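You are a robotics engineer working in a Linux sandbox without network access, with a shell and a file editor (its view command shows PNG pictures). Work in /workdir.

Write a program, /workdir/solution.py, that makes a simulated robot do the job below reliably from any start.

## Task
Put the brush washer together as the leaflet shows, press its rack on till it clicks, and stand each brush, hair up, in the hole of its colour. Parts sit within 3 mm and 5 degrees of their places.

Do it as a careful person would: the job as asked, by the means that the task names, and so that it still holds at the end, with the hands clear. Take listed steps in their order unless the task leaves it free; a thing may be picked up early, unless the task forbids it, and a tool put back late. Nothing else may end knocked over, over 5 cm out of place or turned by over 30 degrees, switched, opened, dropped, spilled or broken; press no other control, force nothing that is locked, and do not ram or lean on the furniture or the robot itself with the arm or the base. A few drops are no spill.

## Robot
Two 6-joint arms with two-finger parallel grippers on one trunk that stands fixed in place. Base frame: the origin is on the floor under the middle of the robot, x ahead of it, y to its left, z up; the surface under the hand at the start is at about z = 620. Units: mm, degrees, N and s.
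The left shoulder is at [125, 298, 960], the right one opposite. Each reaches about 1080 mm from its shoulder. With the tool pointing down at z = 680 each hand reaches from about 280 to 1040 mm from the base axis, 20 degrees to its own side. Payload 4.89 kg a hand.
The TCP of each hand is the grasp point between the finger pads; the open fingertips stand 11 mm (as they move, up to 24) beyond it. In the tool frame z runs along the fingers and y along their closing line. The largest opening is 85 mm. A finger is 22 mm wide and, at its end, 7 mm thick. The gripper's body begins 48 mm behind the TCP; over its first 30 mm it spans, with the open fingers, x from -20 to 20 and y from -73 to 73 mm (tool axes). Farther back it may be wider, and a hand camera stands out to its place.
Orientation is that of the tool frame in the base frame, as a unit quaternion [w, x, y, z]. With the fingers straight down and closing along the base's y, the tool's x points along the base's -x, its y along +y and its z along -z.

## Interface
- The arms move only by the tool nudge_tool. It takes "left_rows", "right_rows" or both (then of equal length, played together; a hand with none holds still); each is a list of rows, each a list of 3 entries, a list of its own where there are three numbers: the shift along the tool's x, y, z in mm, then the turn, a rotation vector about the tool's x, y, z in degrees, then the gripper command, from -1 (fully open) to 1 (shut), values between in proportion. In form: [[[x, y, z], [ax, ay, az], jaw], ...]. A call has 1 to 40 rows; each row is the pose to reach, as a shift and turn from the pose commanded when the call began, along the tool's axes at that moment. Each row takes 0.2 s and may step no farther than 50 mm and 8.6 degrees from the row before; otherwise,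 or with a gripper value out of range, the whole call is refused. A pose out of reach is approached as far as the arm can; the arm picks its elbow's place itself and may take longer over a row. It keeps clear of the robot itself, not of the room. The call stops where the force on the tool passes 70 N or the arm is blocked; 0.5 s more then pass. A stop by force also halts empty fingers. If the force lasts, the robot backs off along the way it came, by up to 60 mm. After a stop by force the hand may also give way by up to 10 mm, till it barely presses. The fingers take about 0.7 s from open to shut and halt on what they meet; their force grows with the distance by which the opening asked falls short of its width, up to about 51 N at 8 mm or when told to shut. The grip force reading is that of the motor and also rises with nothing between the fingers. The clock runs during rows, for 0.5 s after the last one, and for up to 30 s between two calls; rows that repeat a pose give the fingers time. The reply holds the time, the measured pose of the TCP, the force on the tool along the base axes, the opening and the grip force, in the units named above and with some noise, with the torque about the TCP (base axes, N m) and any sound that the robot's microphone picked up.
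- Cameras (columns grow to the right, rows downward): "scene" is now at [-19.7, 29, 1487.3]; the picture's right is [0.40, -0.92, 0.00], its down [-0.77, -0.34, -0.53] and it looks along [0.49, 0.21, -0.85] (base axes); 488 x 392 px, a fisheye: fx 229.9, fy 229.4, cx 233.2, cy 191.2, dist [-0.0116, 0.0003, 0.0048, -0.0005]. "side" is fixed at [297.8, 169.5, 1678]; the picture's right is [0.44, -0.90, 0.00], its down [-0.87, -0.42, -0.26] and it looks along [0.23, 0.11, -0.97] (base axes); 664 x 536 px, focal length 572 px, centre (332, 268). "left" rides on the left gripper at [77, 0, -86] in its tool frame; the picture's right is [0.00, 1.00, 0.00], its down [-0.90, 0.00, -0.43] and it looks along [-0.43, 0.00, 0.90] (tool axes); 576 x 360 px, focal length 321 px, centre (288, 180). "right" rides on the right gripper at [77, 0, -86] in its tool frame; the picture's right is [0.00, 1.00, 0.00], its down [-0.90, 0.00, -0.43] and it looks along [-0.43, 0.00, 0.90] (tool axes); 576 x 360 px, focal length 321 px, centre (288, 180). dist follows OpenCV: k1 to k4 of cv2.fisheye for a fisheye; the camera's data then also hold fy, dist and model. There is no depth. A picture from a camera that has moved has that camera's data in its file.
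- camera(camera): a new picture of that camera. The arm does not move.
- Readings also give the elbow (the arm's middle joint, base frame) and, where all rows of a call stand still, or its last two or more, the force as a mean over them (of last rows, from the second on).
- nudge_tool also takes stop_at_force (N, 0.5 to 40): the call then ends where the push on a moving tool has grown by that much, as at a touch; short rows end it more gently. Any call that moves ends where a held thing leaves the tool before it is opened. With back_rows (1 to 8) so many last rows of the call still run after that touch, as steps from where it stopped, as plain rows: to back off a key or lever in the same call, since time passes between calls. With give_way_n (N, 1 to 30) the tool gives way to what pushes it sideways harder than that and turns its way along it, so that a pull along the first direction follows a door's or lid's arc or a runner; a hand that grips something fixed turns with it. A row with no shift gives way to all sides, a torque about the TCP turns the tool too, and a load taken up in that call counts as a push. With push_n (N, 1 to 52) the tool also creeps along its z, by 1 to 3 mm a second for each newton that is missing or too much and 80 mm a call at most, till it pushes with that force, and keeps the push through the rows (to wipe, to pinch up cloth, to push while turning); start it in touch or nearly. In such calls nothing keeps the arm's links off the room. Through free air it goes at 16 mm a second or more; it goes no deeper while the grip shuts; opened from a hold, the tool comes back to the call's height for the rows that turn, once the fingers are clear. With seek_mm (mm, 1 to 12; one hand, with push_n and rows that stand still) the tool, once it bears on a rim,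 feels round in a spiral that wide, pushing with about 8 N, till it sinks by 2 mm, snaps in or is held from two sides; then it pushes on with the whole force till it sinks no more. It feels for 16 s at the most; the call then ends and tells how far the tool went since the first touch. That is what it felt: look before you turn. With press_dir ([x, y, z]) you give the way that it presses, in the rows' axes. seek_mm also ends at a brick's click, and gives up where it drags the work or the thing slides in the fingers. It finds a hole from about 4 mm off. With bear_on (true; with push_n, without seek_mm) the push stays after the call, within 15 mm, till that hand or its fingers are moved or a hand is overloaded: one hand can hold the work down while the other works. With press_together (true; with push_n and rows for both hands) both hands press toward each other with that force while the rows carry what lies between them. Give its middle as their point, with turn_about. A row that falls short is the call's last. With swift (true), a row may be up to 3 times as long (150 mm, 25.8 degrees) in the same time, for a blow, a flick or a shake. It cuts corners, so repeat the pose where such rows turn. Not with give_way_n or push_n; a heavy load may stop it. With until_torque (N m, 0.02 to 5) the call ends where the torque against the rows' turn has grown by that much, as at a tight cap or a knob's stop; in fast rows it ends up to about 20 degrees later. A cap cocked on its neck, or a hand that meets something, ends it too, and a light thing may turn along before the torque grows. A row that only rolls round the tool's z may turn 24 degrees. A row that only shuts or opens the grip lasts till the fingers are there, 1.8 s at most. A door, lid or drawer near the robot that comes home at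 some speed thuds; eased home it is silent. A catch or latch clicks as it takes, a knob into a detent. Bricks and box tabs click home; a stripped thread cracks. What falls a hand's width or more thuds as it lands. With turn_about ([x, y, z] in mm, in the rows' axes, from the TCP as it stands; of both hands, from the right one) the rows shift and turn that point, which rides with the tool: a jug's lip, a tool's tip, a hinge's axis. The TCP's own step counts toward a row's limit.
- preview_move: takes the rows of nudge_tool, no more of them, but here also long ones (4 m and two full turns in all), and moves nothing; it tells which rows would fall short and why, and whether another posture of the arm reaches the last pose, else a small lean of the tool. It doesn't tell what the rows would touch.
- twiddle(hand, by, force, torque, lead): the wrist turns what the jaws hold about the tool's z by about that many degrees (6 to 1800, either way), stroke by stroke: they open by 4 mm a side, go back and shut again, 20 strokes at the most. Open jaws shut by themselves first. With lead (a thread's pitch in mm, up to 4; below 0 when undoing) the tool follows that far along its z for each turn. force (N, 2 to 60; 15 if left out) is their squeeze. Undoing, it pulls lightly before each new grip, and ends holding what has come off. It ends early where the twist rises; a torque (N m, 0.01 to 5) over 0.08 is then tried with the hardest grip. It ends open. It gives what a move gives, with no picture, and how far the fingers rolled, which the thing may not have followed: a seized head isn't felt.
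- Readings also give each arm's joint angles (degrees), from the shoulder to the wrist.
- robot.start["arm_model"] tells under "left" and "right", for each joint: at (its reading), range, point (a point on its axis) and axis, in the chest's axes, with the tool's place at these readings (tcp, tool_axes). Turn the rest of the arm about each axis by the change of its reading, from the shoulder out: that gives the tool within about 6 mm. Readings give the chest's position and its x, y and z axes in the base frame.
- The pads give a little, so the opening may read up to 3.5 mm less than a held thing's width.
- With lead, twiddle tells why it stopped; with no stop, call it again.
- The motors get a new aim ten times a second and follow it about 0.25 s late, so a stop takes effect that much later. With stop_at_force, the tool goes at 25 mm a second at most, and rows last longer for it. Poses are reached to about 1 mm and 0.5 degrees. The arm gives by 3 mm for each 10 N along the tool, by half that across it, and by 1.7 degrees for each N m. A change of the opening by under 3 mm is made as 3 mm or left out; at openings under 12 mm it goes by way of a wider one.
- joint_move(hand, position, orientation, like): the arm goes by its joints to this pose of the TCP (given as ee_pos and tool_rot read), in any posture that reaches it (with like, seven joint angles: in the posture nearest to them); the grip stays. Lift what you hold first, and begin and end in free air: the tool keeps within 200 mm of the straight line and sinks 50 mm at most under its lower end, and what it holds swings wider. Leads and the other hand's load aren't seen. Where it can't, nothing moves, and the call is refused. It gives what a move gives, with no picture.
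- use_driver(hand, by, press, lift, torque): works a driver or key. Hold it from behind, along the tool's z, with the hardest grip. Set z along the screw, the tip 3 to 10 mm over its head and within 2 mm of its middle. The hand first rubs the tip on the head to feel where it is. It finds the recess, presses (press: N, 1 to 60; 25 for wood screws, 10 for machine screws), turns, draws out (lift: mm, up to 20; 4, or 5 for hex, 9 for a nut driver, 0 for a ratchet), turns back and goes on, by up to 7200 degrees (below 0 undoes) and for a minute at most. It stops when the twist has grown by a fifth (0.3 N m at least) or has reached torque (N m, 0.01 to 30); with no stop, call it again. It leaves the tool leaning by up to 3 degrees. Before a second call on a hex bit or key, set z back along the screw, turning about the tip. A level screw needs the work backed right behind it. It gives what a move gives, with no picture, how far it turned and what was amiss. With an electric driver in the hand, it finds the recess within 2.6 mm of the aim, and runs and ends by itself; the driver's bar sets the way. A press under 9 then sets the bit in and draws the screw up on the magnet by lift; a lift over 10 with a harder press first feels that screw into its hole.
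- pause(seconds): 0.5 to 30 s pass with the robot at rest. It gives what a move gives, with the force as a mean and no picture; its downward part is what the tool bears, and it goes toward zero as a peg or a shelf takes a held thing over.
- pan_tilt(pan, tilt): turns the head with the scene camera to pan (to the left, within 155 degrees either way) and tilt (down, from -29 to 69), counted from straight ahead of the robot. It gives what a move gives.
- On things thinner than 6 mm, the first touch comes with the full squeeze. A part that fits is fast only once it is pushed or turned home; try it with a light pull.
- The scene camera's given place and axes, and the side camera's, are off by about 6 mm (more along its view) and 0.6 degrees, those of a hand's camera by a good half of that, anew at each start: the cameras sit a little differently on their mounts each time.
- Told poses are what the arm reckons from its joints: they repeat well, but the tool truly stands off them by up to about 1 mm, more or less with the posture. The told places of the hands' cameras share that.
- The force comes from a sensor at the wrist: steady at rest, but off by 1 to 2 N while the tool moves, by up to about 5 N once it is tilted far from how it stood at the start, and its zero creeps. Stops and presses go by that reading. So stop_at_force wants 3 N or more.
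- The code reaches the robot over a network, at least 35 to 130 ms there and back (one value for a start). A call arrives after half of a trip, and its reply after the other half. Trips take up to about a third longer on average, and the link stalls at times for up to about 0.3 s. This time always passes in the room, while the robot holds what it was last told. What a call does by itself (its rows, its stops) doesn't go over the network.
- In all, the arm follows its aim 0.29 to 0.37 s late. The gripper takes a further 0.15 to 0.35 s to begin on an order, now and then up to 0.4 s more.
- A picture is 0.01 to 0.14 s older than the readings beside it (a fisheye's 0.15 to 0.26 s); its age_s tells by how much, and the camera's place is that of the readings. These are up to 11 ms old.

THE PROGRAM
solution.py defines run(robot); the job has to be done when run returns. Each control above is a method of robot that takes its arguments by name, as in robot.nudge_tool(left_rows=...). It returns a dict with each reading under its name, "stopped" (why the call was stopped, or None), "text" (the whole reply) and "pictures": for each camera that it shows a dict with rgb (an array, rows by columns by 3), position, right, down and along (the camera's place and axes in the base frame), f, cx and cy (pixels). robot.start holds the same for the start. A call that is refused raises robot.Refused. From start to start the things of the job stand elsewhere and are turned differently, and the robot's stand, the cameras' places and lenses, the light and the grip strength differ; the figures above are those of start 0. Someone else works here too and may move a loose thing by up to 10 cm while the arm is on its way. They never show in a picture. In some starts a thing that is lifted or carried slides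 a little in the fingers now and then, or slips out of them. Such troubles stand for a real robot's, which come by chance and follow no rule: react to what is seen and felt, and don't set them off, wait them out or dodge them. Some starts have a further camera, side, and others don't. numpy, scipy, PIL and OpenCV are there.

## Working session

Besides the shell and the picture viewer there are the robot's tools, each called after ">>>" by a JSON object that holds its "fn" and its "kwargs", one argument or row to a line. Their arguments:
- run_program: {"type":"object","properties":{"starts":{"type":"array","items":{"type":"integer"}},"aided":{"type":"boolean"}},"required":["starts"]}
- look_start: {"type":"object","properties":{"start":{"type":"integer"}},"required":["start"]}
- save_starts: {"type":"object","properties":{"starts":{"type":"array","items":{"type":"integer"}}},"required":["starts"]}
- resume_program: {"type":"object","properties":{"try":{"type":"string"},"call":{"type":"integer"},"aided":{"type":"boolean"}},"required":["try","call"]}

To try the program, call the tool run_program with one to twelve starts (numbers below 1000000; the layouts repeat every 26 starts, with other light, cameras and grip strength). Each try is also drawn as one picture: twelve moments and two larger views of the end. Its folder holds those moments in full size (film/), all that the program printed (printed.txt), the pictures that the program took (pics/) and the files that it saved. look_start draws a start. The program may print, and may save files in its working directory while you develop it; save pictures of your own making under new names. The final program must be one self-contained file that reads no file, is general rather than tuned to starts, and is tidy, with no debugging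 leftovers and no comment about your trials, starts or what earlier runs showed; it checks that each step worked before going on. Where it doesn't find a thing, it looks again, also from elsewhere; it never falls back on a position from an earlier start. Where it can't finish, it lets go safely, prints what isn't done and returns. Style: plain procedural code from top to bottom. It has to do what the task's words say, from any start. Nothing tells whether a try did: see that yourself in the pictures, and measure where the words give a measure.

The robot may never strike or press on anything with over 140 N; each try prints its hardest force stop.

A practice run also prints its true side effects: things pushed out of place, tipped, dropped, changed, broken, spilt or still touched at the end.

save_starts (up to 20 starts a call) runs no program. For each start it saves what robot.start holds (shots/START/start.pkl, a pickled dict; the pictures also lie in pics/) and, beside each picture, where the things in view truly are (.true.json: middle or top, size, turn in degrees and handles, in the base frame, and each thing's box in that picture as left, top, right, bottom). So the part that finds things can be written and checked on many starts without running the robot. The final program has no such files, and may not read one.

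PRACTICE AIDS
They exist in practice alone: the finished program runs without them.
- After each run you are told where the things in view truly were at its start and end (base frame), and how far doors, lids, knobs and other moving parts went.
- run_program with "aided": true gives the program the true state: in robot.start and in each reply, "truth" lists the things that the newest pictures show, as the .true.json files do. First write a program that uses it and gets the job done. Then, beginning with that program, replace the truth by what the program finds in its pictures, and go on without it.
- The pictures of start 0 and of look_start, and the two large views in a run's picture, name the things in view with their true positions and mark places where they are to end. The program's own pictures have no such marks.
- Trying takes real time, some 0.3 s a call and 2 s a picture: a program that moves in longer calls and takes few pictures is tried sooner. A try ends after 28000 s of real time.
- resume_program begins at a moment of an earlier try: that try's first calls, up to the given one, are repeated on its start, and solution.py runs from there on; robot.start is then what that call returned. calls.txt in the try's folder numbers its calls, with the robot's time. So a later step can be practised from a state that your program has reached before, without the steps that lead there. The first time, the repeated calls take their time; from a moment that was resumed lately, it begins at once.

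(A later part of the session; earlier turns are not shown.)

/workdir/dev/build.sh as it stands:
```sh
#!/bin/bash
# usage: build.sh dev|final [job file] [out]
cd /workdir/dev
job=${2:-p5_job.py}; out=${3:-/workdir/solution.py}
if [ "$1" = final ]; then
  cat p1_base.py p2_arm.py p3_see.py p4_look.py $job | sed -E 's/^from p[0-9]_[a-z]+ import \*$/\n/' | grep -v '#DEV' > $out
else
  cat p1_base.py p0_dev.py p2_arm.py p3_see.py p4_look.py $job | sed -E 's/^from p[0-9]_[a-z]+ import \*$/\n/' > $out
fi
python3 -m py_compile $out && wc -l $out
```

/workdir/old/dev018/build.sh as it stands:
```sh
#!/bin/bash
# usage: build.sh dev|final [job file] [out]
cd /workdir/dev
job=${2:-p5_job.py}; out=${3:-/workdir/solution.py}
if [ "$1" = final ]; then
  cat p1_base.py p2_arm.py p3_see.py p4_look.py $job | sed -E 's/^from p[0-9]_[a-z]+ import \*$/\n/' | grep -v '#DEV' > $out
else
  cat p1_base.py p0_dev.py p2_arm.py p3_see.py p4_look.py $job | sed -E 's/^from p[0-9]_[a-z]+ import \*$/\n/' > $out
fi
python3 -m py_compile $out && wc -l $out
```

```bash
cd /workdir/dev; sed -n 351,700p p5_job.py
```

```text
    least = min(room([0]) - 0.5, 2)
    for heading in range(0, 360, 15):
        steps = np.outer(range(5, 261, 5), (state.board @ turn(z=heading))[:3, 0])
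        steps = list(itertools.takewhile(lambda step: room(step) > least and inset(here + step, TABLE) > 40, steps))
        for step in [steps[k] for k in {3, 6, 11, 19, 27, 35, 43, len(steps) - 1} if 2 < k < len(steps)]:
            cost, gain = pick_cost(name, shift(*step) @ T, stages), np.hypot(*here[:2]) - np.hypot(*(here + step)[:2])
            if cost == np.inf and gain > 50 and np.hypot(*here[:2]) > 750:
                cost = 2 * WORST - gain / 20
            over_edge = inset(here, BOARD[0]) > 0 and inset(here + step, BOARD[0]) < 12
            found.append((cost + np.linalg.norm(step) / 100 + 8 * over_edge, step))
    return sorted((entry for entry in found if entry[0] < np.inf), key=lambda entry: entry[0])


def way_back(balls, others, way):
    """How far balls that meet others have to go back along a way to be clear of them by the run-up."""
    between = others[:, :3] - balls[:, None, :3]
    along = between @ way
    inside = (balls[:, 3:] + others[:, 3] + RUN_UP) ** 2 - (between ** 2).sum(-1) + along ** 2
    return (np.sqrt(inside[inside > 0]) - along[inside > 0]).max(initial=0)


def push_planner(name, goals):
    """Gives a function that tells the cost of a push with the end of a rod, the rod's first pose and the part's shift.

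    The rod is a brush in some grip, or else the shut fingers. The scrub plate is pushed by its handle.
    """
    T, full, bare = state.places[name], surroundings(), surroundings(without=[name])
    goals = [(cost, step * min(LONGEST_PUSH / np.linalg.norm(step), 1)) for cost, step in goals[:12]]
    part, by_handle = carry(T, part_balls(name)), name == 'scrub plate' and T[2, 2] > 0.9
    aim = apply(T, [0, 26.4, 15]) if by_handle else np.r_[centre(name, T)[:2], part[:, 2].min() + 2]

    def best_push(hand, grip, rake=None):
        rod = part_balls(rake) if rake else carry(grip.pose, hand_balls(0)[hand_balls(0)[:, 2] > 0])
        options = []
        for heading, lean, roll in itertools.product(range(0, 360, 10), (0, 15, 30, 45, 60, 72, 80), range(0, 360, 45)):
            R = turn(z=heading) @ turn(y=lean) @ turn(z=roll)
            R = shift(*aim - [0, 0, (apply(R, rod[:, :3])[:, 2] - rod[:, 3]).min()]) @ R
            for beyond in (50, 40, 30, 20) if by_handle else [0]:
                U = shift(*-beyond * R[:2, 2]) @ R
                if leaning(U @ grip.pose) < np.inf and solve(hand, U @ grip.pose) is not None:
                    options += [(cost + leaning(U @ grip.pose) - beyond / 10, (U, step)) for cost, step in goals
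                                if abs(unit(step) @ R[:3, 2]) < (0.2 if by_handle else 0.55)]

        def first_pose(U, step):
            return shift(*-unit(step) * way_back(carry(U, rod), part, unit(step))) @ U

        def extra(option):
            start, way = first_pose(*option), option[1] + RUN_UP * unit(option[1])
            stations = [(shift(z=up) @ start, full) for up in (0, HOVER)]
            stations += [(shift(*way * k / 5) @ start, bare) for k in range(5, 0, -1)]
            if any(gap_to_things(carry(U, rod), world) < 0.5 for U, world in stations):
                return np.inf
            return tightness(hand, [(U @ grip.pose, grip.width, None, world) for U, world in stations])

        cost, option = next(cheapest(sorted(options, key=lambda entry: entry[0])[:4000], extra, 10), (np.inf, None))
        return (cost, first_pose(*option), option[1]) if option else [cost]

    return best_push


def push(hand, name, start, step):
    """Lowers the shut fingers, or the brush that they hold, beside a part and pushes it along."""
    P, run_up = start @ (grip_of(hand) if state.held[hand] else SHUT_FINGERS).pose, RUN_UP * unit(step)
    log('push', hand, name, twist(inv(state.board) @ start), step) #DEV
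    make_room(hand)
    set_fingers(hand, 0)
    if not travel(hand, shift(z=HOVER) @ P) or move(hand, P, 3, stop_at_force=5):
        raise Trouble(f'the {hand} hand could not get down beside the {name}')
    move(hand, shift(*run_up + step) @ P, 4, stop_at_force=5)
    state.places[name] = shift(*(tool(hand) - P)[:2, 3] - run_up[:2]) @ state.places[name]
    move(hand, shift(*-run_up) @ state.aim[hand], 4)
    move(hand, shift(z=HOVER + SAG) @ state.aim[hand], 5, stop_at_force=10)


def rake_in(name, best_push):
    """Pushes a part with the butt of a brush until it can be gripped, and puts the brush back. False if it cannot."""
    def onward(hand, grip):
        return best_push(hand, grip, RAKE) if grip.pose[2, 3] > HANDLE[-1, 0] else [np.inf]

    inspect(RAKE)
    T = state.places[RAKE]
    hand = fetch(RAKE, itertools.islice(pick_options(RAKE, T, ON_END[:1], onward, 6), 4))
    if not hand:
        return False
    for _ in range(5):
        _, *plan = best_push(hand, grip_of(hand), RAKE)
        if not plan:
            break
        before = centre(name, state.places[name])
        push(hand, name, *plan)
        inspect(name)
        missed = np.linalg.norm(centre(name, state.places[name]) - before) < 3
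        if missed or pick_cost(name, state.places[name], list(planners(name))[:2]) < np.inf:
            break
        best_push = push_planner(name, better_places(name))
    set_down(hand, T)
    return True


def bring_within_reach(name):
    """Pushes a part that cannot be gripped where it is: with the shut fingers, or, if they do badly, with a brush."""
    goals = better_places(name)
    best_push = push_planner(name, goals)
    cost, *plan, hand = min(([*best_push(hand, SHUT_FINGERS), hand] for hand in HANDS), key=lambda entry: entry[0])
    log('bare push', hand, float(cost), [round(float(goal[0]), 1) for goal in goals[:12]]) #DEV
    if goals and name != RAKE and cost > goals[0][0] + 8 and rake_in(name, best_push):
        return
    if not plan:
        raise Trouble(f'there was no way to pick up the {name}')
    push(hand, name, *plan)


# ---------------------------------------------------------------- putting parts in

def is_seated(name):
    """Whether a part was last seen in its place. A brush may lean in its hole, and the rack may still need pressing."""
    if name not in state.places:
        return False
    errors = [twist(inv(seat) @ state.places[name]) for seat, _ in seats(name)]
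    log('seated?', name, min(errors, key=np.linalg.norm)) #DEV
    if name in BRUSHES:
        butt, mouth = apply(inv(seats(name)[0][0]) @ state.places[name], [[0, 0, 0], [0, 0, ENTRY[name]]])
        return np.hypot(*mouth[:2]) < 5 and abs(butt[2]) < 15 and slant(state.places[name] @ DOWN) < 8
    return any((np.abs(error) < (2.7, 2.7, 4.5 if name == 'rack' else 2.7, 4, 4, 4)).all() for error in errors)


def pecks(name):
    """Where a part feels for its way in: at its place, then along a spiral round it, turned a little to and fro."""
    x, y = (1.2, 1.2) if name in BRUSHES else (0.75, 0.45)
    return [shift(x * k ** 0.5 * np.cos(2.4 * k), y * k ** 0.5 * np.sin(2.4 * k)) @ turn(z=(0, 0.5, -0.5)[k % 3])
            for k in range(12)]


def put_in(hand, name, number):
    base, entry = 'rack' if name in BRUSHES else 'basin', ENTRY[name]
    inside = entry - min(entry / 4.5, 5)
    doubt = min(inside, 12)   # a part that seems to stop within this of its seat is let go and then looked at

    def seat():
        return seats(name)[number][0]

    def over(height, aside=np.eye(4)):
        return seat() @ shift(z=height) @ aside @ inv(state.held[hand][1])

    def offset():
        return twist(inv(seat()) @ tool(hand) @ state.held[hand][1])

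    def lower(height, step, limit):
        return move(hand, shift(z=height - offset()[2]) @ state.aim[hand], step, stop_at_force=limit)

    def watch():
        rest()
        if not check_hold(hand, refit_washer(base, [snap(camera) for camera in cameras])):
            raise Trouble(f'the {name} could not be made out in the hand')
        log('offset', offset()) #DEV
        if np.linalg.norm(offset()[3:]) > 45:
            raise Trouble(f'the {name} lay another way round in the hand')

    go_home(other(hand))
    if not travel(hand, over(entry + HOVER)):
        raise Trouble(f'the {name} could not be brought over its place')
    cameras = post_watcher(hand, [over(entry), over(0), over(0) @ shift(z=-STANDOFF)])
    watch()
    for _ in range(4):
        if move(hand, over(max(entry + 6, offset()[2]))) or move(hand, over(entry + 6), 5, stop_at_force=6):
            raise Trouble(f'the {name} touched something over its place')
        watch()
        if np.abs(offset() - [0, 0, entry + 6, 0, 0, 0]).max() < 2.5:
            break
    for aside in pecks(name):
        move(hand, over(entry + 3, aside), 1, stop_at_force=4)
        log('offset', offset()) #DEV
        if not move(hand, over(entry - 8, aside), 0.7, stop_at_force=4) or offset()[2] < inside:
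            break
        log('peck', offset()) #DEV
        move(hand, over(entry + 3, aside), 2)
    else:
        raise Trouble(f'the {name} found no way in')
    if offset()[2] > doubt:
        lower(doubt - 1, 4, 10)
    log('down', offset()) #DEV
    lower(-doubt, 0.7, 6)
    log('seated', offset()) #DEV
    if offset()[2] > doubt - 1:
        watch()
    if offset()[2] > doubt:
        raise Trouble(f'the {name} did not go in')
    let_go(hand)
    rest()
    result = fit(name, seat(), refit_washer(base, [snap(camera) for camera in cameras]), (2, 2, 4, 2, 2, 2))
    log('left', name, float(result.share), float(result.weight)) #DEV
    if result.share > 0.6:
        state.places[name] = right_way_round(name, result.pose, result.views)
    else:
        inspect(name)


def press_rack():
    """Presses on the middle of the rack with shut fingers until it clicks."""
    top, world = state.places['rack'] @ shift(z=RACK_TOP), surroundings()
    options = [(lean / 10 + (not is_home(other(hand))) + abs(yaw % 180 - 90) / 90,
                (hand, top @ turn(z=yaw) @ DOWN @ turn(y=lean * side) @ shift(z=-fingertip(0))))
               for hand in HANDS for yaw in range(0, 360, 90) for lean in (0, 8, 16) for side in (-1, 1)]
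    ways_in = cheapest(options, lambda way: tightness(way[0], [(shift(z=up) @ way[1], 0, None, world) for up in (10, 40)]))
    for _, (hand, T) in itertools.islice(ways_in, 4):
        go_home(other(hand))
        set_fingers(hand, 0)
        if travel(hand, shift(z=30) @ T):
            move(hand, shift(z=-5) @ T, 2, stop_at_force=5)
            log('touch', twist(inv(T) @ tool(hand))) #DEV
            for push in (15, 30, 42, 52):
                if not state.clicked:
                    nudge(hand, [state.aim[hand]] * 10, push_n=push, press_dir=(-tool(hand)[2, :3]).tolist())
                    log('pressed', twist(inv(T) @ tool(hand))) #DEV
            move(hand, shift(z=30) @ T, 5)
            break
    if not state.clicked:
        raise Trouble('the rack did not click')
    state.places['rack'] = seats('rack')[0][0]


def advance(name):
    """Takes a part one stage on: into the hand, to a place for a new grip, or into its seat."""
    for hand, load in state.held.items():
        if load and load[0] != name:
            put_aside(hand)
    hand = holder_of(name)
    if not hand:
        inspect(name)
        if not is_seated(name):
            survey([loose for loose in STEPS if loose in state.last_seen])
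            if not fetch(name, ways_to_pick(name)):
                bring_within_reach(name)
        return
    if name == 'rack':
        check_hold(hand, [snap(hand)])
    for regrips, (_, planner) in enumerate(planners(name)):
        cost, goal = planner(hand, grip_of(hand))
        if cost < WORST * (1 + regrips):
            log('goal', name, regrips, float(cost), twist(inv(state.board) @ goal) if regrips else goal) #DEV
            return set_down(hand, goal) if regrips else put_in(hand, name, goal)
    put_aside(hand)


def recover(name):
    """Gets the hands clear after a trouble. A part that keeps giving trouble is set down to be gripped anew."""
    for hand in HANDS:
        state.aim[hand] = tool(hand)
        rise(hand)
    if state.washer_lost:
        find_basin(HANDS)
    if holder_of(name) and state.troubles % 3 == 0:
        put_aside(holder_of(name))


def fit_part(name):
    """Works on a part until it has been seen in its place, starting over from where things are after a trouble."""
    state.troubles, state.clicked, upset = 0, False, False
    for _ in range(30):
        try:
            if upset:
                recover(name)
            upset = False
            if not is_seated(name):
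                advance(name)
            elif name == 'rack' and not state.clicked:
                press_rack()
            else:
                return state.done.append(name)
        except (Trouble, state.robot.Refused) as trouble:
            print(f'Trying again, since {trouble}.')
            log('TROUBLE', trouble) #DEV
            state.troubles, upset = state.troubles + 1, True
            if state.troubles == 10:
                break
    raise Trouble(f'the {name} could not be put in its place')


# ---------------------------------------------------------------- the job

def begin(robot):
    start = robot.start
    state.robot, state.reading, state.random = robot, start, np.random.default_rng(0)
    state.chest = shift(*start['chest position'])
    state.shoulders = {hand: state.chest @ shift(*start['arm_model'][hand]['point'][0]) for hand in HANDS}
    state.ranges = {hand: JOINT_RANGE.copy() for hand in HANDS}
    state.homes = {hand: joints(hand) for hand in HANDS}
    state.parked = {hand: np.concatenate(arm_balls(hand, joints(hand), OPEN)) for hand in HANDS}
    state.backward = {hand: reaches_backward(joints(hand)) for hand in HANDS}
    state.mounts = {hand: inv(tool(hand)) @ told_eye(start['pictures'][hand]) for hand in HANDS}
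    state.aim = {hand: tool(hand) for hand in HANDS}
    state.opening, state.held, state.taken, state.spans = dict.fromkeys(HANDS, OPEN), dict.fromkeys(HANDS), {}, {}
    state.places, state.last_seen, state.done, state.hue_counts, state.leaflet = {}, {}, [], {}, None
    state.misses = []
    state.searching, state.washer_lost, state.clicked, state.troubles = True, False, False, 0


def look_over():
    """Looks at the finished washer from several sides. Gives the parts that none of the looks shows in their places."""
    unseen, views = list(STEPS), []
    while unseen and len(views) < 4:
        views.append(look_at(HANDS, 'basin', views, distance=380, elevation=58))
        view = refit_washer('basin', views[-1:])
        fits = {name: fit(name, state.places[name], view, (1.5,) * 6) for name in unseen}
        log('over', [(name[:3], round(float(r.share), 2), round(r.weight)) for name, r in fits.items()]) #DEV
        unseen = [name for name in unseen if fits[name].share < 0.6 or fits[name].weight < 4]
    return unseen


def clear_hands():
    """Sets down what is still held and takes both hands away from the work."""
    for hand in sorted(HANDS, key=lambda hand: bool(state.held[hand])) * 2:
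        try:
            state.aim[hand] = tool(hand)
            rise(hand)
            if state.held[hand]:
                put_aside(hand)
            go_home(hand)
        except (Trouble, state.robot.Refused) as trouble:
            print(f'While clearing the hands, {trouble}.')


def run(robot):
    robot = counted(robot) #DEV
    begin(robot)
    try:
        get_bearings()
        for name in STEPS:
            log('=====', name) #DEV
            fit_part(name)
        left = look_over()
    except (Trouble, robot.Refused) as trouble:
        print(f'Stopping, since {trouble}.')
        left = [name for name in STEPS if name not in state.done]
    clear_hands()
    print('Not in place: ' + ', '.join(left) + '.' if left else 'The washer is assembled and the brushes stand in it.')
```

```bash
cd /workdir; dev/build.sh dev; cat dev/lg.sh; cat dev/t_drop.py; cat dev/off.py; ls runs | tail -20
```

```text
1984 /workdir/solution.py
#!/bin/bash
# usage: lg.sh run from [count]
grep -v "  fit \|snap [lrs]\|look \|spot \[\]" /workdir/runs/$1/log.txt | sed -n "/$2/,\$p" | grep -v "nudge.* {} .*[0-9.]\] $" | sed -E "s/\[ *-?[0-9]+\. +-?[0-9]+\. +-?[0-9]+\. +-?[0-9]+\. +-?[0-9]+\. +-?[0-9]+\.\] //; s/\{'stop_at_force': ([0-9]+)\}/F\1/; s/'press_dir': \[[^]]*\]//; s/ \(right hand\)| \(left hand\)//; s/: the force on the tool changed by as much as was asked.*//; s/ +/ /g" | cut -c1-${4:-200} | head -${3:-60}
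import sys; sys.path.insert(0,'/workdir/dev')
from t_plan import *
rng=np.random.default_rng(int(sys.argv[1])); names=sys.argv[2].split(',')
def drop(name):
    home=centre(name,state.places[name]); bare=surroundings(without=[name])
    atts=[A for A in RESTS[name] if A is not UPRIGHT[0] or name in('rack','scrub plate')]
    if name in('comb','rack'): atts=[A for A in atts if A is not ON_END[0]]
    for k in range(2000):
        n=rng.integers(len(atts)); A=atts[n]
        d=rng.normal(0,35+k/20,2); c=apply(inv(state.board),home)[:2]+d
        on=(np.abs(c)<BOARD[0,1,:2]).all()
        T=state.board@shift(*c,0 if on else -9)@turn(z=rng.uniform(0,360))@resting(name,A)
        if c[0]>-190 and abs(c[1])<480 and gap_to_things(carry(shift(z=6)@T,part_balls(name)),bare)>1: return T,c,n
for s in map(int,sys.argv[3:]):
  setup(s)
  for name in STEPS:
    if name.split()[0] in names and name in state.places:
      for rep in range(2):
        keep=state.places[name]; T,c,n=drop(name); state.places[name]=T; t0=time.time(); r=None
        for lvl,(stage,pat) in enumerate(zip(planners(name),(40,8,2))):
            r=next(pick_options(name,T,*stage,pat),None)
            if r: break
        if r:
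            h,g=r[1]; print(s,name,c.round().astype(int),'att',n,'lvl',lvl,h,'%.1f'%r[0],'slant %d/%d'%(slant(T@g.pose),slant(g.pose)),'w',g.width,'area',pad_contact(name,g.pose,g.width),'%.0fs'%(time.time()-t0),flush=True)
        else: print(s,name,c.round().astype(int),'att',n,'NONE','%.0fs'%(time.time()-t0),flush=True)
        state.places[name]=keep
    state.places[name]=seats(name)[0][0]
"""offline harness: from off import *"""
import sys,os,pickle,json,glob,time,subprocess
sys.path.insert(0,'/workdir/dev'); sys.path.insert(0,'/tmp')
subprocess.run(['/workdir/dev/build.sh','dev','p5_job.py','/tmp/sol.py'],stdout=subprocess.DEVNULL)
from sol import *
import sol
from mont import mont
np.set_printoptions(precision=2,suppress=True,linewidth=200)
os.makedirs('/tmp/off',exist_ok=True); DEV['dir']='/tmp/off'
for f in glob.glob('/tmp/off/*'): os.remove(f)
def boot(s):
    d=pickle.load(open(f'/workdir/shots/{s}/start.pkl','rb'))
    begin(SimpleNamespace(start=d))
    return d
def truth(s):
    o={}
    for k in (s%26,s):
        for f in glob.glob(f'/workdir/shots/{k}/pics/*.true.json'):
            for t in json.load(open(f))['things']: o[t['name']]=t
    return o
def load(f):
    d=pickle.load(open(f,'rb')); state.reading=d['r']
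    h=min(HANDS,key=lambda h:np.linalg.norm(np.array(d['r'][h+'_ee_pos'])-d['pic']['position']))
    return view_of(h,d['pic'])
ALL=list(range(26))+list(range(1001,1021))
def true_board(s):
    t=truth(s)
    if 'brush basin' in t: b=t['brush basin']; return shift(*b['centre'][:2],629)@turn(z=b['yaw']+90)
    b=t['stippling brush']; return shift(*b['centre'][:2],629)@turn(z=b['yaw']+90)@shift(33,209,0)
TRUE={'basin':'brush basin','comb':'wiper comb','rack':'brush rack','red brush':'flat wash brush','yellow brush':'stippling brush','green brush':'pointed brush'}
def recall(run,c):
    cam,pic,keep=pickle.load(open(f'/workdir/runs/{run}/c{c:03d}.pkl','rb'))
    vars(state).update(keep); return view_of(cam,pic)
PAL={'grey':(200,200,200),'wood':(120,160,200),'red':(0,0,255),'yellow':(0,255,255),'blue':(255,0,0),'teal':(128,128,0),'green':(0,255,0)}
def masks(v):
    im=sum(v.colour[k][...,None]*np.uint8(c) for k,c in PAL.items()); im[v.robot>0]//=2
    return np.concatenate([cv2.rotate(np.uint8(255*(np.clip(v.rgb[:,:,::-1],0,255)/255)**.7),1),cv2.rotate(im,1)],1)
022_start136
022_start139
022_start141
022_start142
022_start143
023_start138
023_start144
023_start147
023_start149
024_start149
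025_start133
025_start148
025_start164
025_start175
026_start196
026_start199
026_start203
026_start204
026_start205
026_start206
```

>>> {"fn": "run_program", "kwargs": {
  "starts": [225,227,216,222]
}}

```text
start 225: the program ran to its end; ended at 1824 s after 593 calls; force stops 1, the hardest at 92 N; side effects: none; picture: runs/027_start225/film.png
truly, at the start (base frame, mm): long divider middle [301.0, 714.0, 672.0], turned -135.0 degrees; short divider middle [241.0, 653.0, 672.0], turned -45.0 degrees; scrub plate middle [174.0, 815.0, 670.0], turned -9.0 degrees; wiper comb middle [262.0, 538.0, 644.0], turned -46.0 degrees; flat wash brush middle [583.0, 273.0, 649.0], turned -45.0 degrees; stippling brush middle [540.0, 317.0, 649.0], turned -45.0 degrees; pointed brush middle [626.0, 231.0, 649.0], turned -45.0 degrees; brush rack middle [664.0, 420.0, 646.0], turned -39.0 degrees
truly, at the end (base frame, mm): long divider middle [395.0, 464.0, 674.0], turned -45.0 degrees; short divider middle [429.0, 429.0, 674.0], turned 134.0 degrees; scrub plate middle [354.0, 504.0, 675.0], turned -45.0 degrees; wiper comb middle [362.0, 498.0, 702.0], turned -45.0 degrees; flat wash brush middle [437.0, 582.0, 740.0], turned 55.0 degrees; stippling brush middle [472.0, 544.0, 740.0], turned -56.0 degrees; pointed brush middle [509.0, 508.0, 740.0], turned -34.0 degrees; brush rack middle [473.0, 545.0, 667.0], turned -45.0 degrees; dryer switch middle [565.0, -733.0, 798.0], slid to 0.0 (shut 0.0, open 12.0); hair dryer middle [548.0, -773.0, 778.0], turned -135.0 degrees
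truly, parts that move: top plan chest drawer slides from 0 (shut) to 613 (open) mm: 0 at the start, 0 to 0 on the way, 0 at the end; second plan chest drawer slides from 0 (shut) to 613 (open) mm: 0 at the start, 0 to 0 on the way, 0 at the end; third plan chest drawer slides from 0 (shut) to 613 (open) mm: 0 at the start, 0 to 0 on the way, 0 at the end; dryer switch slides from 0 (shut) to 12 (open) mm: 0 at the start, 0 to 0 on the way, 0 at the end
Trying again, since the scrub plate slipped out of the fingers.
Trying again, since the comb slipped out of the fingers.
Trying again, since the rack could not be brought to a free place.
Trying again, since the left arm was stopped on its way: stopped in row 5 (left hand): the force on the tool passed its limit at 92 N (the readings are from after the stop); the commanded pose is now the measured one.
Trying again, since the rack slipped out of the fingers.
The washer is assembled and the brushes stand in it.

start 227: the program ran to its end; ended at 1418 s after 490 calls; force stops 0; side effects: none; picture: runs/027_start227/film.png
truly, at the start (base frame, mm): long divider middle [301.0, 714.0, 672.0], turned -135.0 degrees; short divider middle [241.0, 653.0, 672.0], turned -45.0 degrees; scrub plate middle [68.0, 710.0, 670.0], turned -53.0 degrees; wiper comb middle [228.0, 479.0, 644.0], turned 46.0 degrees; flat wash brush middle [583.0, 273.0, 649.0], turned -45.0 degrees; stippling brush middle [540.0, 317.0, 649.0], turned -45.0 degrees; pointed brush middle [626.0, 231.0, 649.0], turned -45.0 degrees; brush rack middle [785.0, 381.0, 643.0], turned -27.0 degrees
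truly, at the end (base frame, mm): long divider middle [396.0, 464.0, 674.0], turned -45.0 degrees; short divider middle [431.0, 430.0, 674.0], turned 135.0 degrees; scrub plate middle [355.0, 504.0, 675.0], turned -44.0 degrees; wiper comb middle [362.0, 498.0, 702.0], turned -45.0 degrees; flat wash brush middle [433.0, 583.0, 740.0], turned 146.0 degrees; stippling brush middle [473.0, 545.0, 740.0], turned -56.0 degrees; pointed brush middle [509.0, 509.0, 740.0], turned -34.0 degrees; brush rack middle [474.0, 547.0, 667.0], turned -45.0 degrees; dryer switch middle [565.0, -733.0, 798.0], slid to 0.0 (shut 0.0, open 12.0); hair dryer middle [548.0, -773.0, 778.0], turned -135.0 degrees
truly, parts that move: top plan chest drawer slides from 0 (shut) to 613 (open) mm: 0 at the start, 0 to 0 on the way, 0 at the end; second plan chest drawer slides from 0 (shut) to 613 (open) mm: 0 at the start, 0 to 0 on the way, 0 at the end; third plan chest drawer slides from 0 (shut) to 613 (open) mm: 0 at the start, 0 to 0 on the way, 0 at the end; dryer switch slides from 0 (shut) to 12 (open) mm: 0 at the start, 0 to 0 on the way, 0 at the end
The washer is assembled and the brushes stand in it.

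start 216: the program ran to its end; ended at 1480 s after 511 calls; force stops 0; side effects: none; picture: runs/027_start216/film.png
truly, at the start (base frame, mm): long divider middle [768.0, 290.0, 672.0], turned 180.0 degrees; short divider middle [683.0, 290.0, 672.0], turned -90.0 degrees; scrub plate middle [758.0, 473.0, 670.0], turned 122.0 degrees; wiper comb middle [501.0, 170.0, 635.0], turned -3.0 degrees; flat wash brush middle [655.0, -221.0, 649.0], turned -90.0 degrees; stippling brush middle [655.0, -159.0, 649.0], turned -90.0 degrees; pointed brush middle [655.0, -281.0, 649.0], turned -90.0 degrees; brush rack middle [787.0, -356.0, 646.0], turned -150.0 degrees; brush basin middle [688.0, 50.0, 664.0], turned -90.0 degrees; washer parts board middle [688.0, 50.0, 635.0], turned -90.0 degrees; brush washer leaflet middle [1013.0, 4.0, 753.0], turned -89.0 degrees
truly, at the end (base frame, mm): long divider middle [659.0, 48.0, 674.0], turned -90.0 degrees; short divider middle [659.0, -2.0, 674.0], turned -90.0 degrees; scrub plate middle [658.0, 104.0, 675.0], turned -91.0 degrees; wiper comb middle [658.0, 95.0, 702.0], turned -90.0 degrees; flat wash brush middle [770.0, 101.0, 740.0], turned -79.0 degrees; stippling brush middle [769.0, 47.0, 740.0], turned -101.0 degrees; pointed brush middle [769.0, 0.0, 740.0], turned -77.0 degrees; brush rack middle [771.0, 50.0, 667.0], turned -90.0 degrees
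truly, parts that move: top plan chest drawer slides from 0 (shut) to 613 (open) mm: 0 at the start, 0 to 0 on the way, 0 at the end; second plan chest drawer slides from 0 (shut) to 613 (open) mm: 0 at the start, 0 to 0 on the way, 0 at the end; third plan chest drawer slides from 0 (shut) to 613 (open) mm: 0 at the start, 0 to 0 on the way, 0 at the end
The washer is assembled and the brushes stand in it.

start 222: the program ran to its end; ended at 1608 s after 557 calls; force stops 0; side effects: none; picture: runs/027_start222/film.png
truly, at the start (base frame, mm): long divider middle [768.0, 290.0, 672.0], turned 180.0 degrees; short divider middle [683.0, 290.0, 672.0], turned -90.0 degrees; scrub plate middle [754.0, 464.0, 670.0], turned 144.0 degrees; wiper comb middle [605.0, 204.0, 644.0], turned 100.0 degrees; flat wash brush middle [655.0, -221.0, 649.0], turned -90.0 degrees; stippling brush middle [655.0, -159.0, 649.0], turned -90.0 degrees; pointed brush middle [655.0, -281.0, 649.0], turned -90.0 degrees; brush rack middle [850.0, -280.0, 646.0], turned 0.0 degrees; brush basin middle [688.0, 50.0, 664.0], turned -90.0 degrees; washer parts board middle [688.0, 50.0, 635.0], turned -90.0 degrees
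truly, at the end (base frame, mm): long divider middle [658.0, 47.0, 674.0], turned -90.0 degrees; short divider middle [658.0, -2.0, 674.0], turned -90.0 degrees; scrub plate middle [657.0, 103.0, 675.0], turned -90.0 degrees; wiper comb middle [658.0, 94.0, 702.0], turned 91.0 degrees; flat wash brush middle [772.0, 102.0, 740.0], turned -79.0 degrees; stippling brush middle [770.0, 50.0, 740.0], turned -101.0 degrees; pointed brush middle [770.0, -2.0, 740.0], turned -78.0 degrees; brush rack middle [771.0, 50.0, 667.0], turned -90.0 degrees
truly, parts that move: top plan chest drawer slides from 0 (shut) to 613 (open) mm: 0 at the start, 0 to 0 on the way, 0 at the end; second plan chest drawer slides from 0 (shut) to 613 (open) mm: 0 at the start, 0 to 0 on the way, 0 at the end; third plan chest drawer slides from 0 (shut) to 613 (open) mm: 0 at the start, 0 to 0 on the way, 0 at the end
Trying again, since the rack slipped out of the fingers.
The washer is assembled and the brushes stand in it.
```

```bash
cd /workdir; dev/lg.sh 027_start225 "===== rack" 90 230
```

```text
1114.3 c344 ===== rack
1114.3 c344 seated? rack [ 227.17 14.04 11.72 7.37 -122.84 -125.35]
1141.7 c351 inspect rack 1 1.00 [ 159.83 -220.71 18.54 -66.1 -74.16 73.43]
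1156.3 c355 inspect rack 2 0.98 [ 159.35 -220.63 18.05 72.45 -64.81 -64.42]
1156.3 c355 seated? rack [220.61 75.31 10.88 90.14 5.1 5.03]
1161.5 c358 spot [('yel', 0.77), ('yel', 0.7)]
1161.5 c358 pick rack left 17.62 [ -4.43 6.1 31. -34.65 106.65 -106.65] 80
1194.1 c364 nudge left 10 F6 off 0.60 0.20 [ 2.4 -0.7 1.9] 80.00 
1196.1 c365 nudge left 6 F4 off 0.60 0.20 [ 2.6 -0.5 2.3] 80.00 
1196.1 c365 arrived [ 0.3 0.12 -0.53 0.1 -0.1 -0.07]
1200.8 c367 nudge left 10 F30 off 0.50 0.10 [ 2.4 -0.7 0.2] 61.90 
1200.8 c368 hold? rack 0.96 47.21
1200.8 c368 hold rack [ 0. 0.04 -0.65 -0.08 0.07 -0.28]
1200.8 c368 goal rack 1 12.06 [ 156. -225. 75. -127.28 0. 127.28]
1200.8 c368 way left 5 25
1225.3 c370 nudge left 9 {} off 20.90 1.40 [ 3.3 8.7 54.4] 61.90 heard: thud
1225.3 c370 TROUBLE the rack could not be brought to a free place
1227.8 c371 nudge left 8 F25 off 20.60 1.20 [-3.8 4.2 -0.7] 61.90 
1227.8 c372 hold? rack 0.26 46.53
1227.8 c372 goal rack 1 11.51 [ 156. -200. 75. -127.28 0. 127.28]
1227.8 c372 way left 2 25
1241.9 c373 nudge left 5 {} off 23.00 2.90 [-5.2 1.9 5.5] 61.90 stops so far: 1, the hardest at 92 N | stopped in row 5: the force on the tool passed its limit at 92 N (the readings are from after the stop); the commanded pose is 
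1241.9 c373 TROUBLE the left arm was stopped on its way: stopped in row 5: the force on the tool passed its limit at 92 N (the readings are from after the stop); the commanded pose is now the measured one
1244.2 c374 nudge left 8 F25 off 1.10 0.30 [-3.5 4. 0. ] 51.60 stops so far: 1, the hardest at 92 N | stopped in row 8: the held thing left the tool; the commanded pose is now the measured one
1244.2 c374 TROUBLE the rack slipped out of the fingers
1248.7 c375 nudge left 18 {} off 0.50 0.30 [-0.5 1.1 -0.1] 0.00 stops so far: 1, the hardest at 92 N
1251.1 c376 nudge left 3 {} off 0.40 0.20 [-0.4 1.2 0.1] 85.00 stops so far: 1, the hardest at 92 N
1252.2 c378 spot [('rac', 0.95), ('rac', 0.95), ('rac', 0.76), ('rac', 0.76)]
1257.8 c379 nudge left 20 {} off 0.60 0.20 [-0.1 0.6 0.5] 85.00 stops so far: 1, the hardest at 92 N
1258.9 c381 inspect rack 1 0.95 [ 149.42 -297.47 18.16 -70.69 -67.91 67.42]
1267.6 c382 nudge left 36 {} off 0.50 0.20 [-1.5 1.6 0.2] 85.00 stops so far: 1, the hardest at 92 N
1268.7 c384 inspect rack 2 0.96 [ 149.57 -297.49 18.24 -70.52 -68.09 67.32]
1268.7 c384 seated? rack [ 297.48 65.63 11.06 -2.12 -126.52 125.72]
1268.7 c384 pick rack left 16.29 [ -4.43 -6.1 31. -86.76 28.19 -28.19] 80
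1284.9 c385 nudge left 3 {} off 0.40 0.10 [-1.5 1.6 0.1] 80.40 stops so far: 1, the hardest at 92 N
1293.7 c386 nudge left 40 {} off 0.40 0.20 [-2.7 2.1 -0.1] 80.40 stops so far: 1, the hardest at 92 N
1298.9 c387 nudge left 22 {} off 0.60 0.30 [-2.8 2.8 0. ] 80.40 stops so far: 1, the hardest at 92 N
1301.3 c390 nudge left 1 {} off 0.30 0.30 [-2.7 3.2 0.2] 80.40 stops so far: 1, the hardest at 92 N
1304.1 c391 nudge left 10 F6 off 0.50 0.30 [-2.6 2.6 0.4] 80.40 stops so far: 1, the hardest at 92 N
1306.0 c392 nudge left 6 F4 off 0.60 0.30 [-2.8 2.7 0.3] 80.40 stops so far: 1, the hardest at 92 N
1306.0 c392 arrived [-0.22 0.52 -0.26 0.31 -0.05 0.12]
1308.0 c393 nudge left 3 {} off 0.50 0.20 [-2.6 2.9 0.1] 61.90 stops so far: 1, the hardest at 92 N
1311.1 c394 nudge left 11 F30 off 0.70 0.20 [-3.1 2.8 -1.4] 61.90 stops so far: 1, the hardest at 92 N
1311.1 c395 hold? rack 1.00 26.00
1311.1 c395 hold rack [-0.01 0.09 0.5 0.02 0.02 0.08]
1311.1 c395 goal rack 1 10.84 [ 156. -300. 75. -127.28 0. 127.28]
1311.1 c395 way left 5 25
1329.9 c396 nudge left 40 {} off 0.90 0.20 [ 4.4 -1.3 1.3] 61.90 stops so far: 1, the hardest at 92 N
1331.1 c397 nudge left 2 {} off 0.20 0.40 [ 4.2 -1.2 1.1] 61.90 stops so far: 1, the hardest at 92 N
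1332.2 c399 hold? rack 0.95 27.00
1332.2 c399 hold rack [ 0.08 -0.1 0.09 -0.21 -0.23 0.23]
1334.4 c400 nudge left 1 {} off 0.40 0.20 [ 4. -1.3 1.3] 61.90 stops so far: 1, the hardest at 92 N
1336.6 c401 nudge left 7 F5 off 0.60 0.20 [ 4.1 -0.8 1.2] 61.90 stops so far: 1, the hardest at 92 N
1339.5 c402 nudge left 25 F4 off 12.30 0.30 [ 4.6 -1.6 2.9] 61.90 stops so far: 1, the hardest at 92 N | stopped in row 11
1339.5 c402 stood [-0.33 -0.17 0.5 -0.3 0.04 0.13]
1340.5 c403 nudge left 1 {} off 0.00 0.20 [ 4.4 -1.6 2.3] 61.90 stops so far: 1, the hardest at 92 N
1342.3 c404 nudge left 3 {} off 0.50 0.70 [ 4.3 -1.9 2.3] 71.20 stops so far: 1, the hardest at 92 N
1344.5 c405 nudge left 7 {} off 1.00 0.50 [ 4.1 -1. 2.2] 71.20 stops so far: 1, the hardest at 92 N
1344.5 c405 seated? rack [299.88 71.67 68.13 69.04 69.36 -69.12]
1349.8 c406 nudge left 22 {} off 0.50 0.30 [ 0.3 -0.1 0.6] 71.20 stops so far: 1, the hardest at 92 N
1351.6 c407 nudge left 3 {} off 0.40 0.20 [ 0.4 -0.2 0.6] 85.00 stops so far: 1, the hardest at 92 N
1352.7 c409 inspect rack 1 0.97 [ 156.27 -301.02 75.73 -0.56 -90.17 -0.04]
1362.1 c410 nudge left 40 {} off 0.30 0.20 [-1. 1.1 0. ] 85.00 stops so far: 1, the hardest at 92 N
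1363.2 c412 inspect rack 2 0.97 [ 156.08 -300.77 75.69 -127.32 0.36 127.01]
1363.2 c412 seated? rack [300.77 72.26 68.5 69.46 69.18 -69.39]
1363.2 c412 pick rack left 10.42 [ 2.23 0. 63.64 171.19 0. 55.62] 43
1367.8 c413 nudge left 3 {} off 0.20 0.10 [-1.2 1.4 0. ] 43.20 stops so far: 1, the hardest at 92 N
1374.7 c414 nudge left 30 {} off 0.70 0.40 [-0.3 1.7 1.9] 43.20 stops so far: 1, the hardest at 92 N
1377.0 c417 nudge left 1 {} off 0.50 0.40 [-0.3 2.3 1.9] 43.20 stops so far: 1, the hardest at 92 N
1379.8 c418 nudge left 10 F6 off 0.30 0.30 [-0.5 1.9 2. ] 43.20 stops so far: 1, the hardest at 92 N
1381.8 c419 nudge left 6 F4 off 0.30 0.30 [-0.3 1.5 2.2] 43.20 stops so far: 1, the hardest at 92 N
1381.8 c419 arrived [ 0.23 -0.19 0.01 0.15 0.19 0.19]
1383.8 c420 nudge left 3 {} off 0.20 0.20 [-0.7 1.8 2. ] 34.00 stops so far: 1, the hardest at 92 N
1386.6 c421 nudge left 10 F30 off 0.80 0.30 [-0.3 1.6 0.6] 34.00 stops so far: 1, the hardest at 92 N
1386.6 c422 hold? rack 0.95 39.00
1386.6 c422 hold rack [ 0.06 0.01 0.17 0.02 -0.71 -0.04]
1386.6 c422 goal rack 0 1.98 0
1386.6 c422 way left 5 25
1396.8 c423 nudge left 35 {} off 0.50 0.40 [ 2.4 -0.1 0. ] 34.00 stops so far: 1, the hardest at 92 N
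1398.5 c424 nudge left 5 {} off 0.20 0.30 [ 2.7 -0.4 0.3] 34.00 stops so far: 1, the hardest at 92 N
1408.5 c425 nudge right 40 {} off 1.00 0.30 [0.7 0.5 0.9] 85.00 stops so far: 1, the hardest at 92 N
1409.7 c426 nudge right 2 {} off 0.90 0.30 [ 1. -0.7 2. ] 85.00 stops so far: 1, the hardest at 92 N
1412.2 c431 washer basin 0.94 157.52
1412.2 c431 hold? rack 0.94 91.72
1412.2 c431 hold rack [-0.17 0.07 0.08 -0.1 0.5 -0.11]
1412.2 c431 offset [ 1.9 1.05 46.03 0.23 -0.55 -0.09]
1413.8 c432 nudge left 1 {} off 0.80 0.10 [ 2.8 -0.8 0.5] 34.00 stops so far: 1, the hardest at 92 N
1416.0 c433 nudge left 7 F6 off 0.50 0.10 [ 3.1 -0.8 0.5] 34.00 stops so far: 1, the hardest at 92 N
1417.1 c436 washer basin 0.96 127.30
1417.1 c436 hold? rack 1.00 71.82
```

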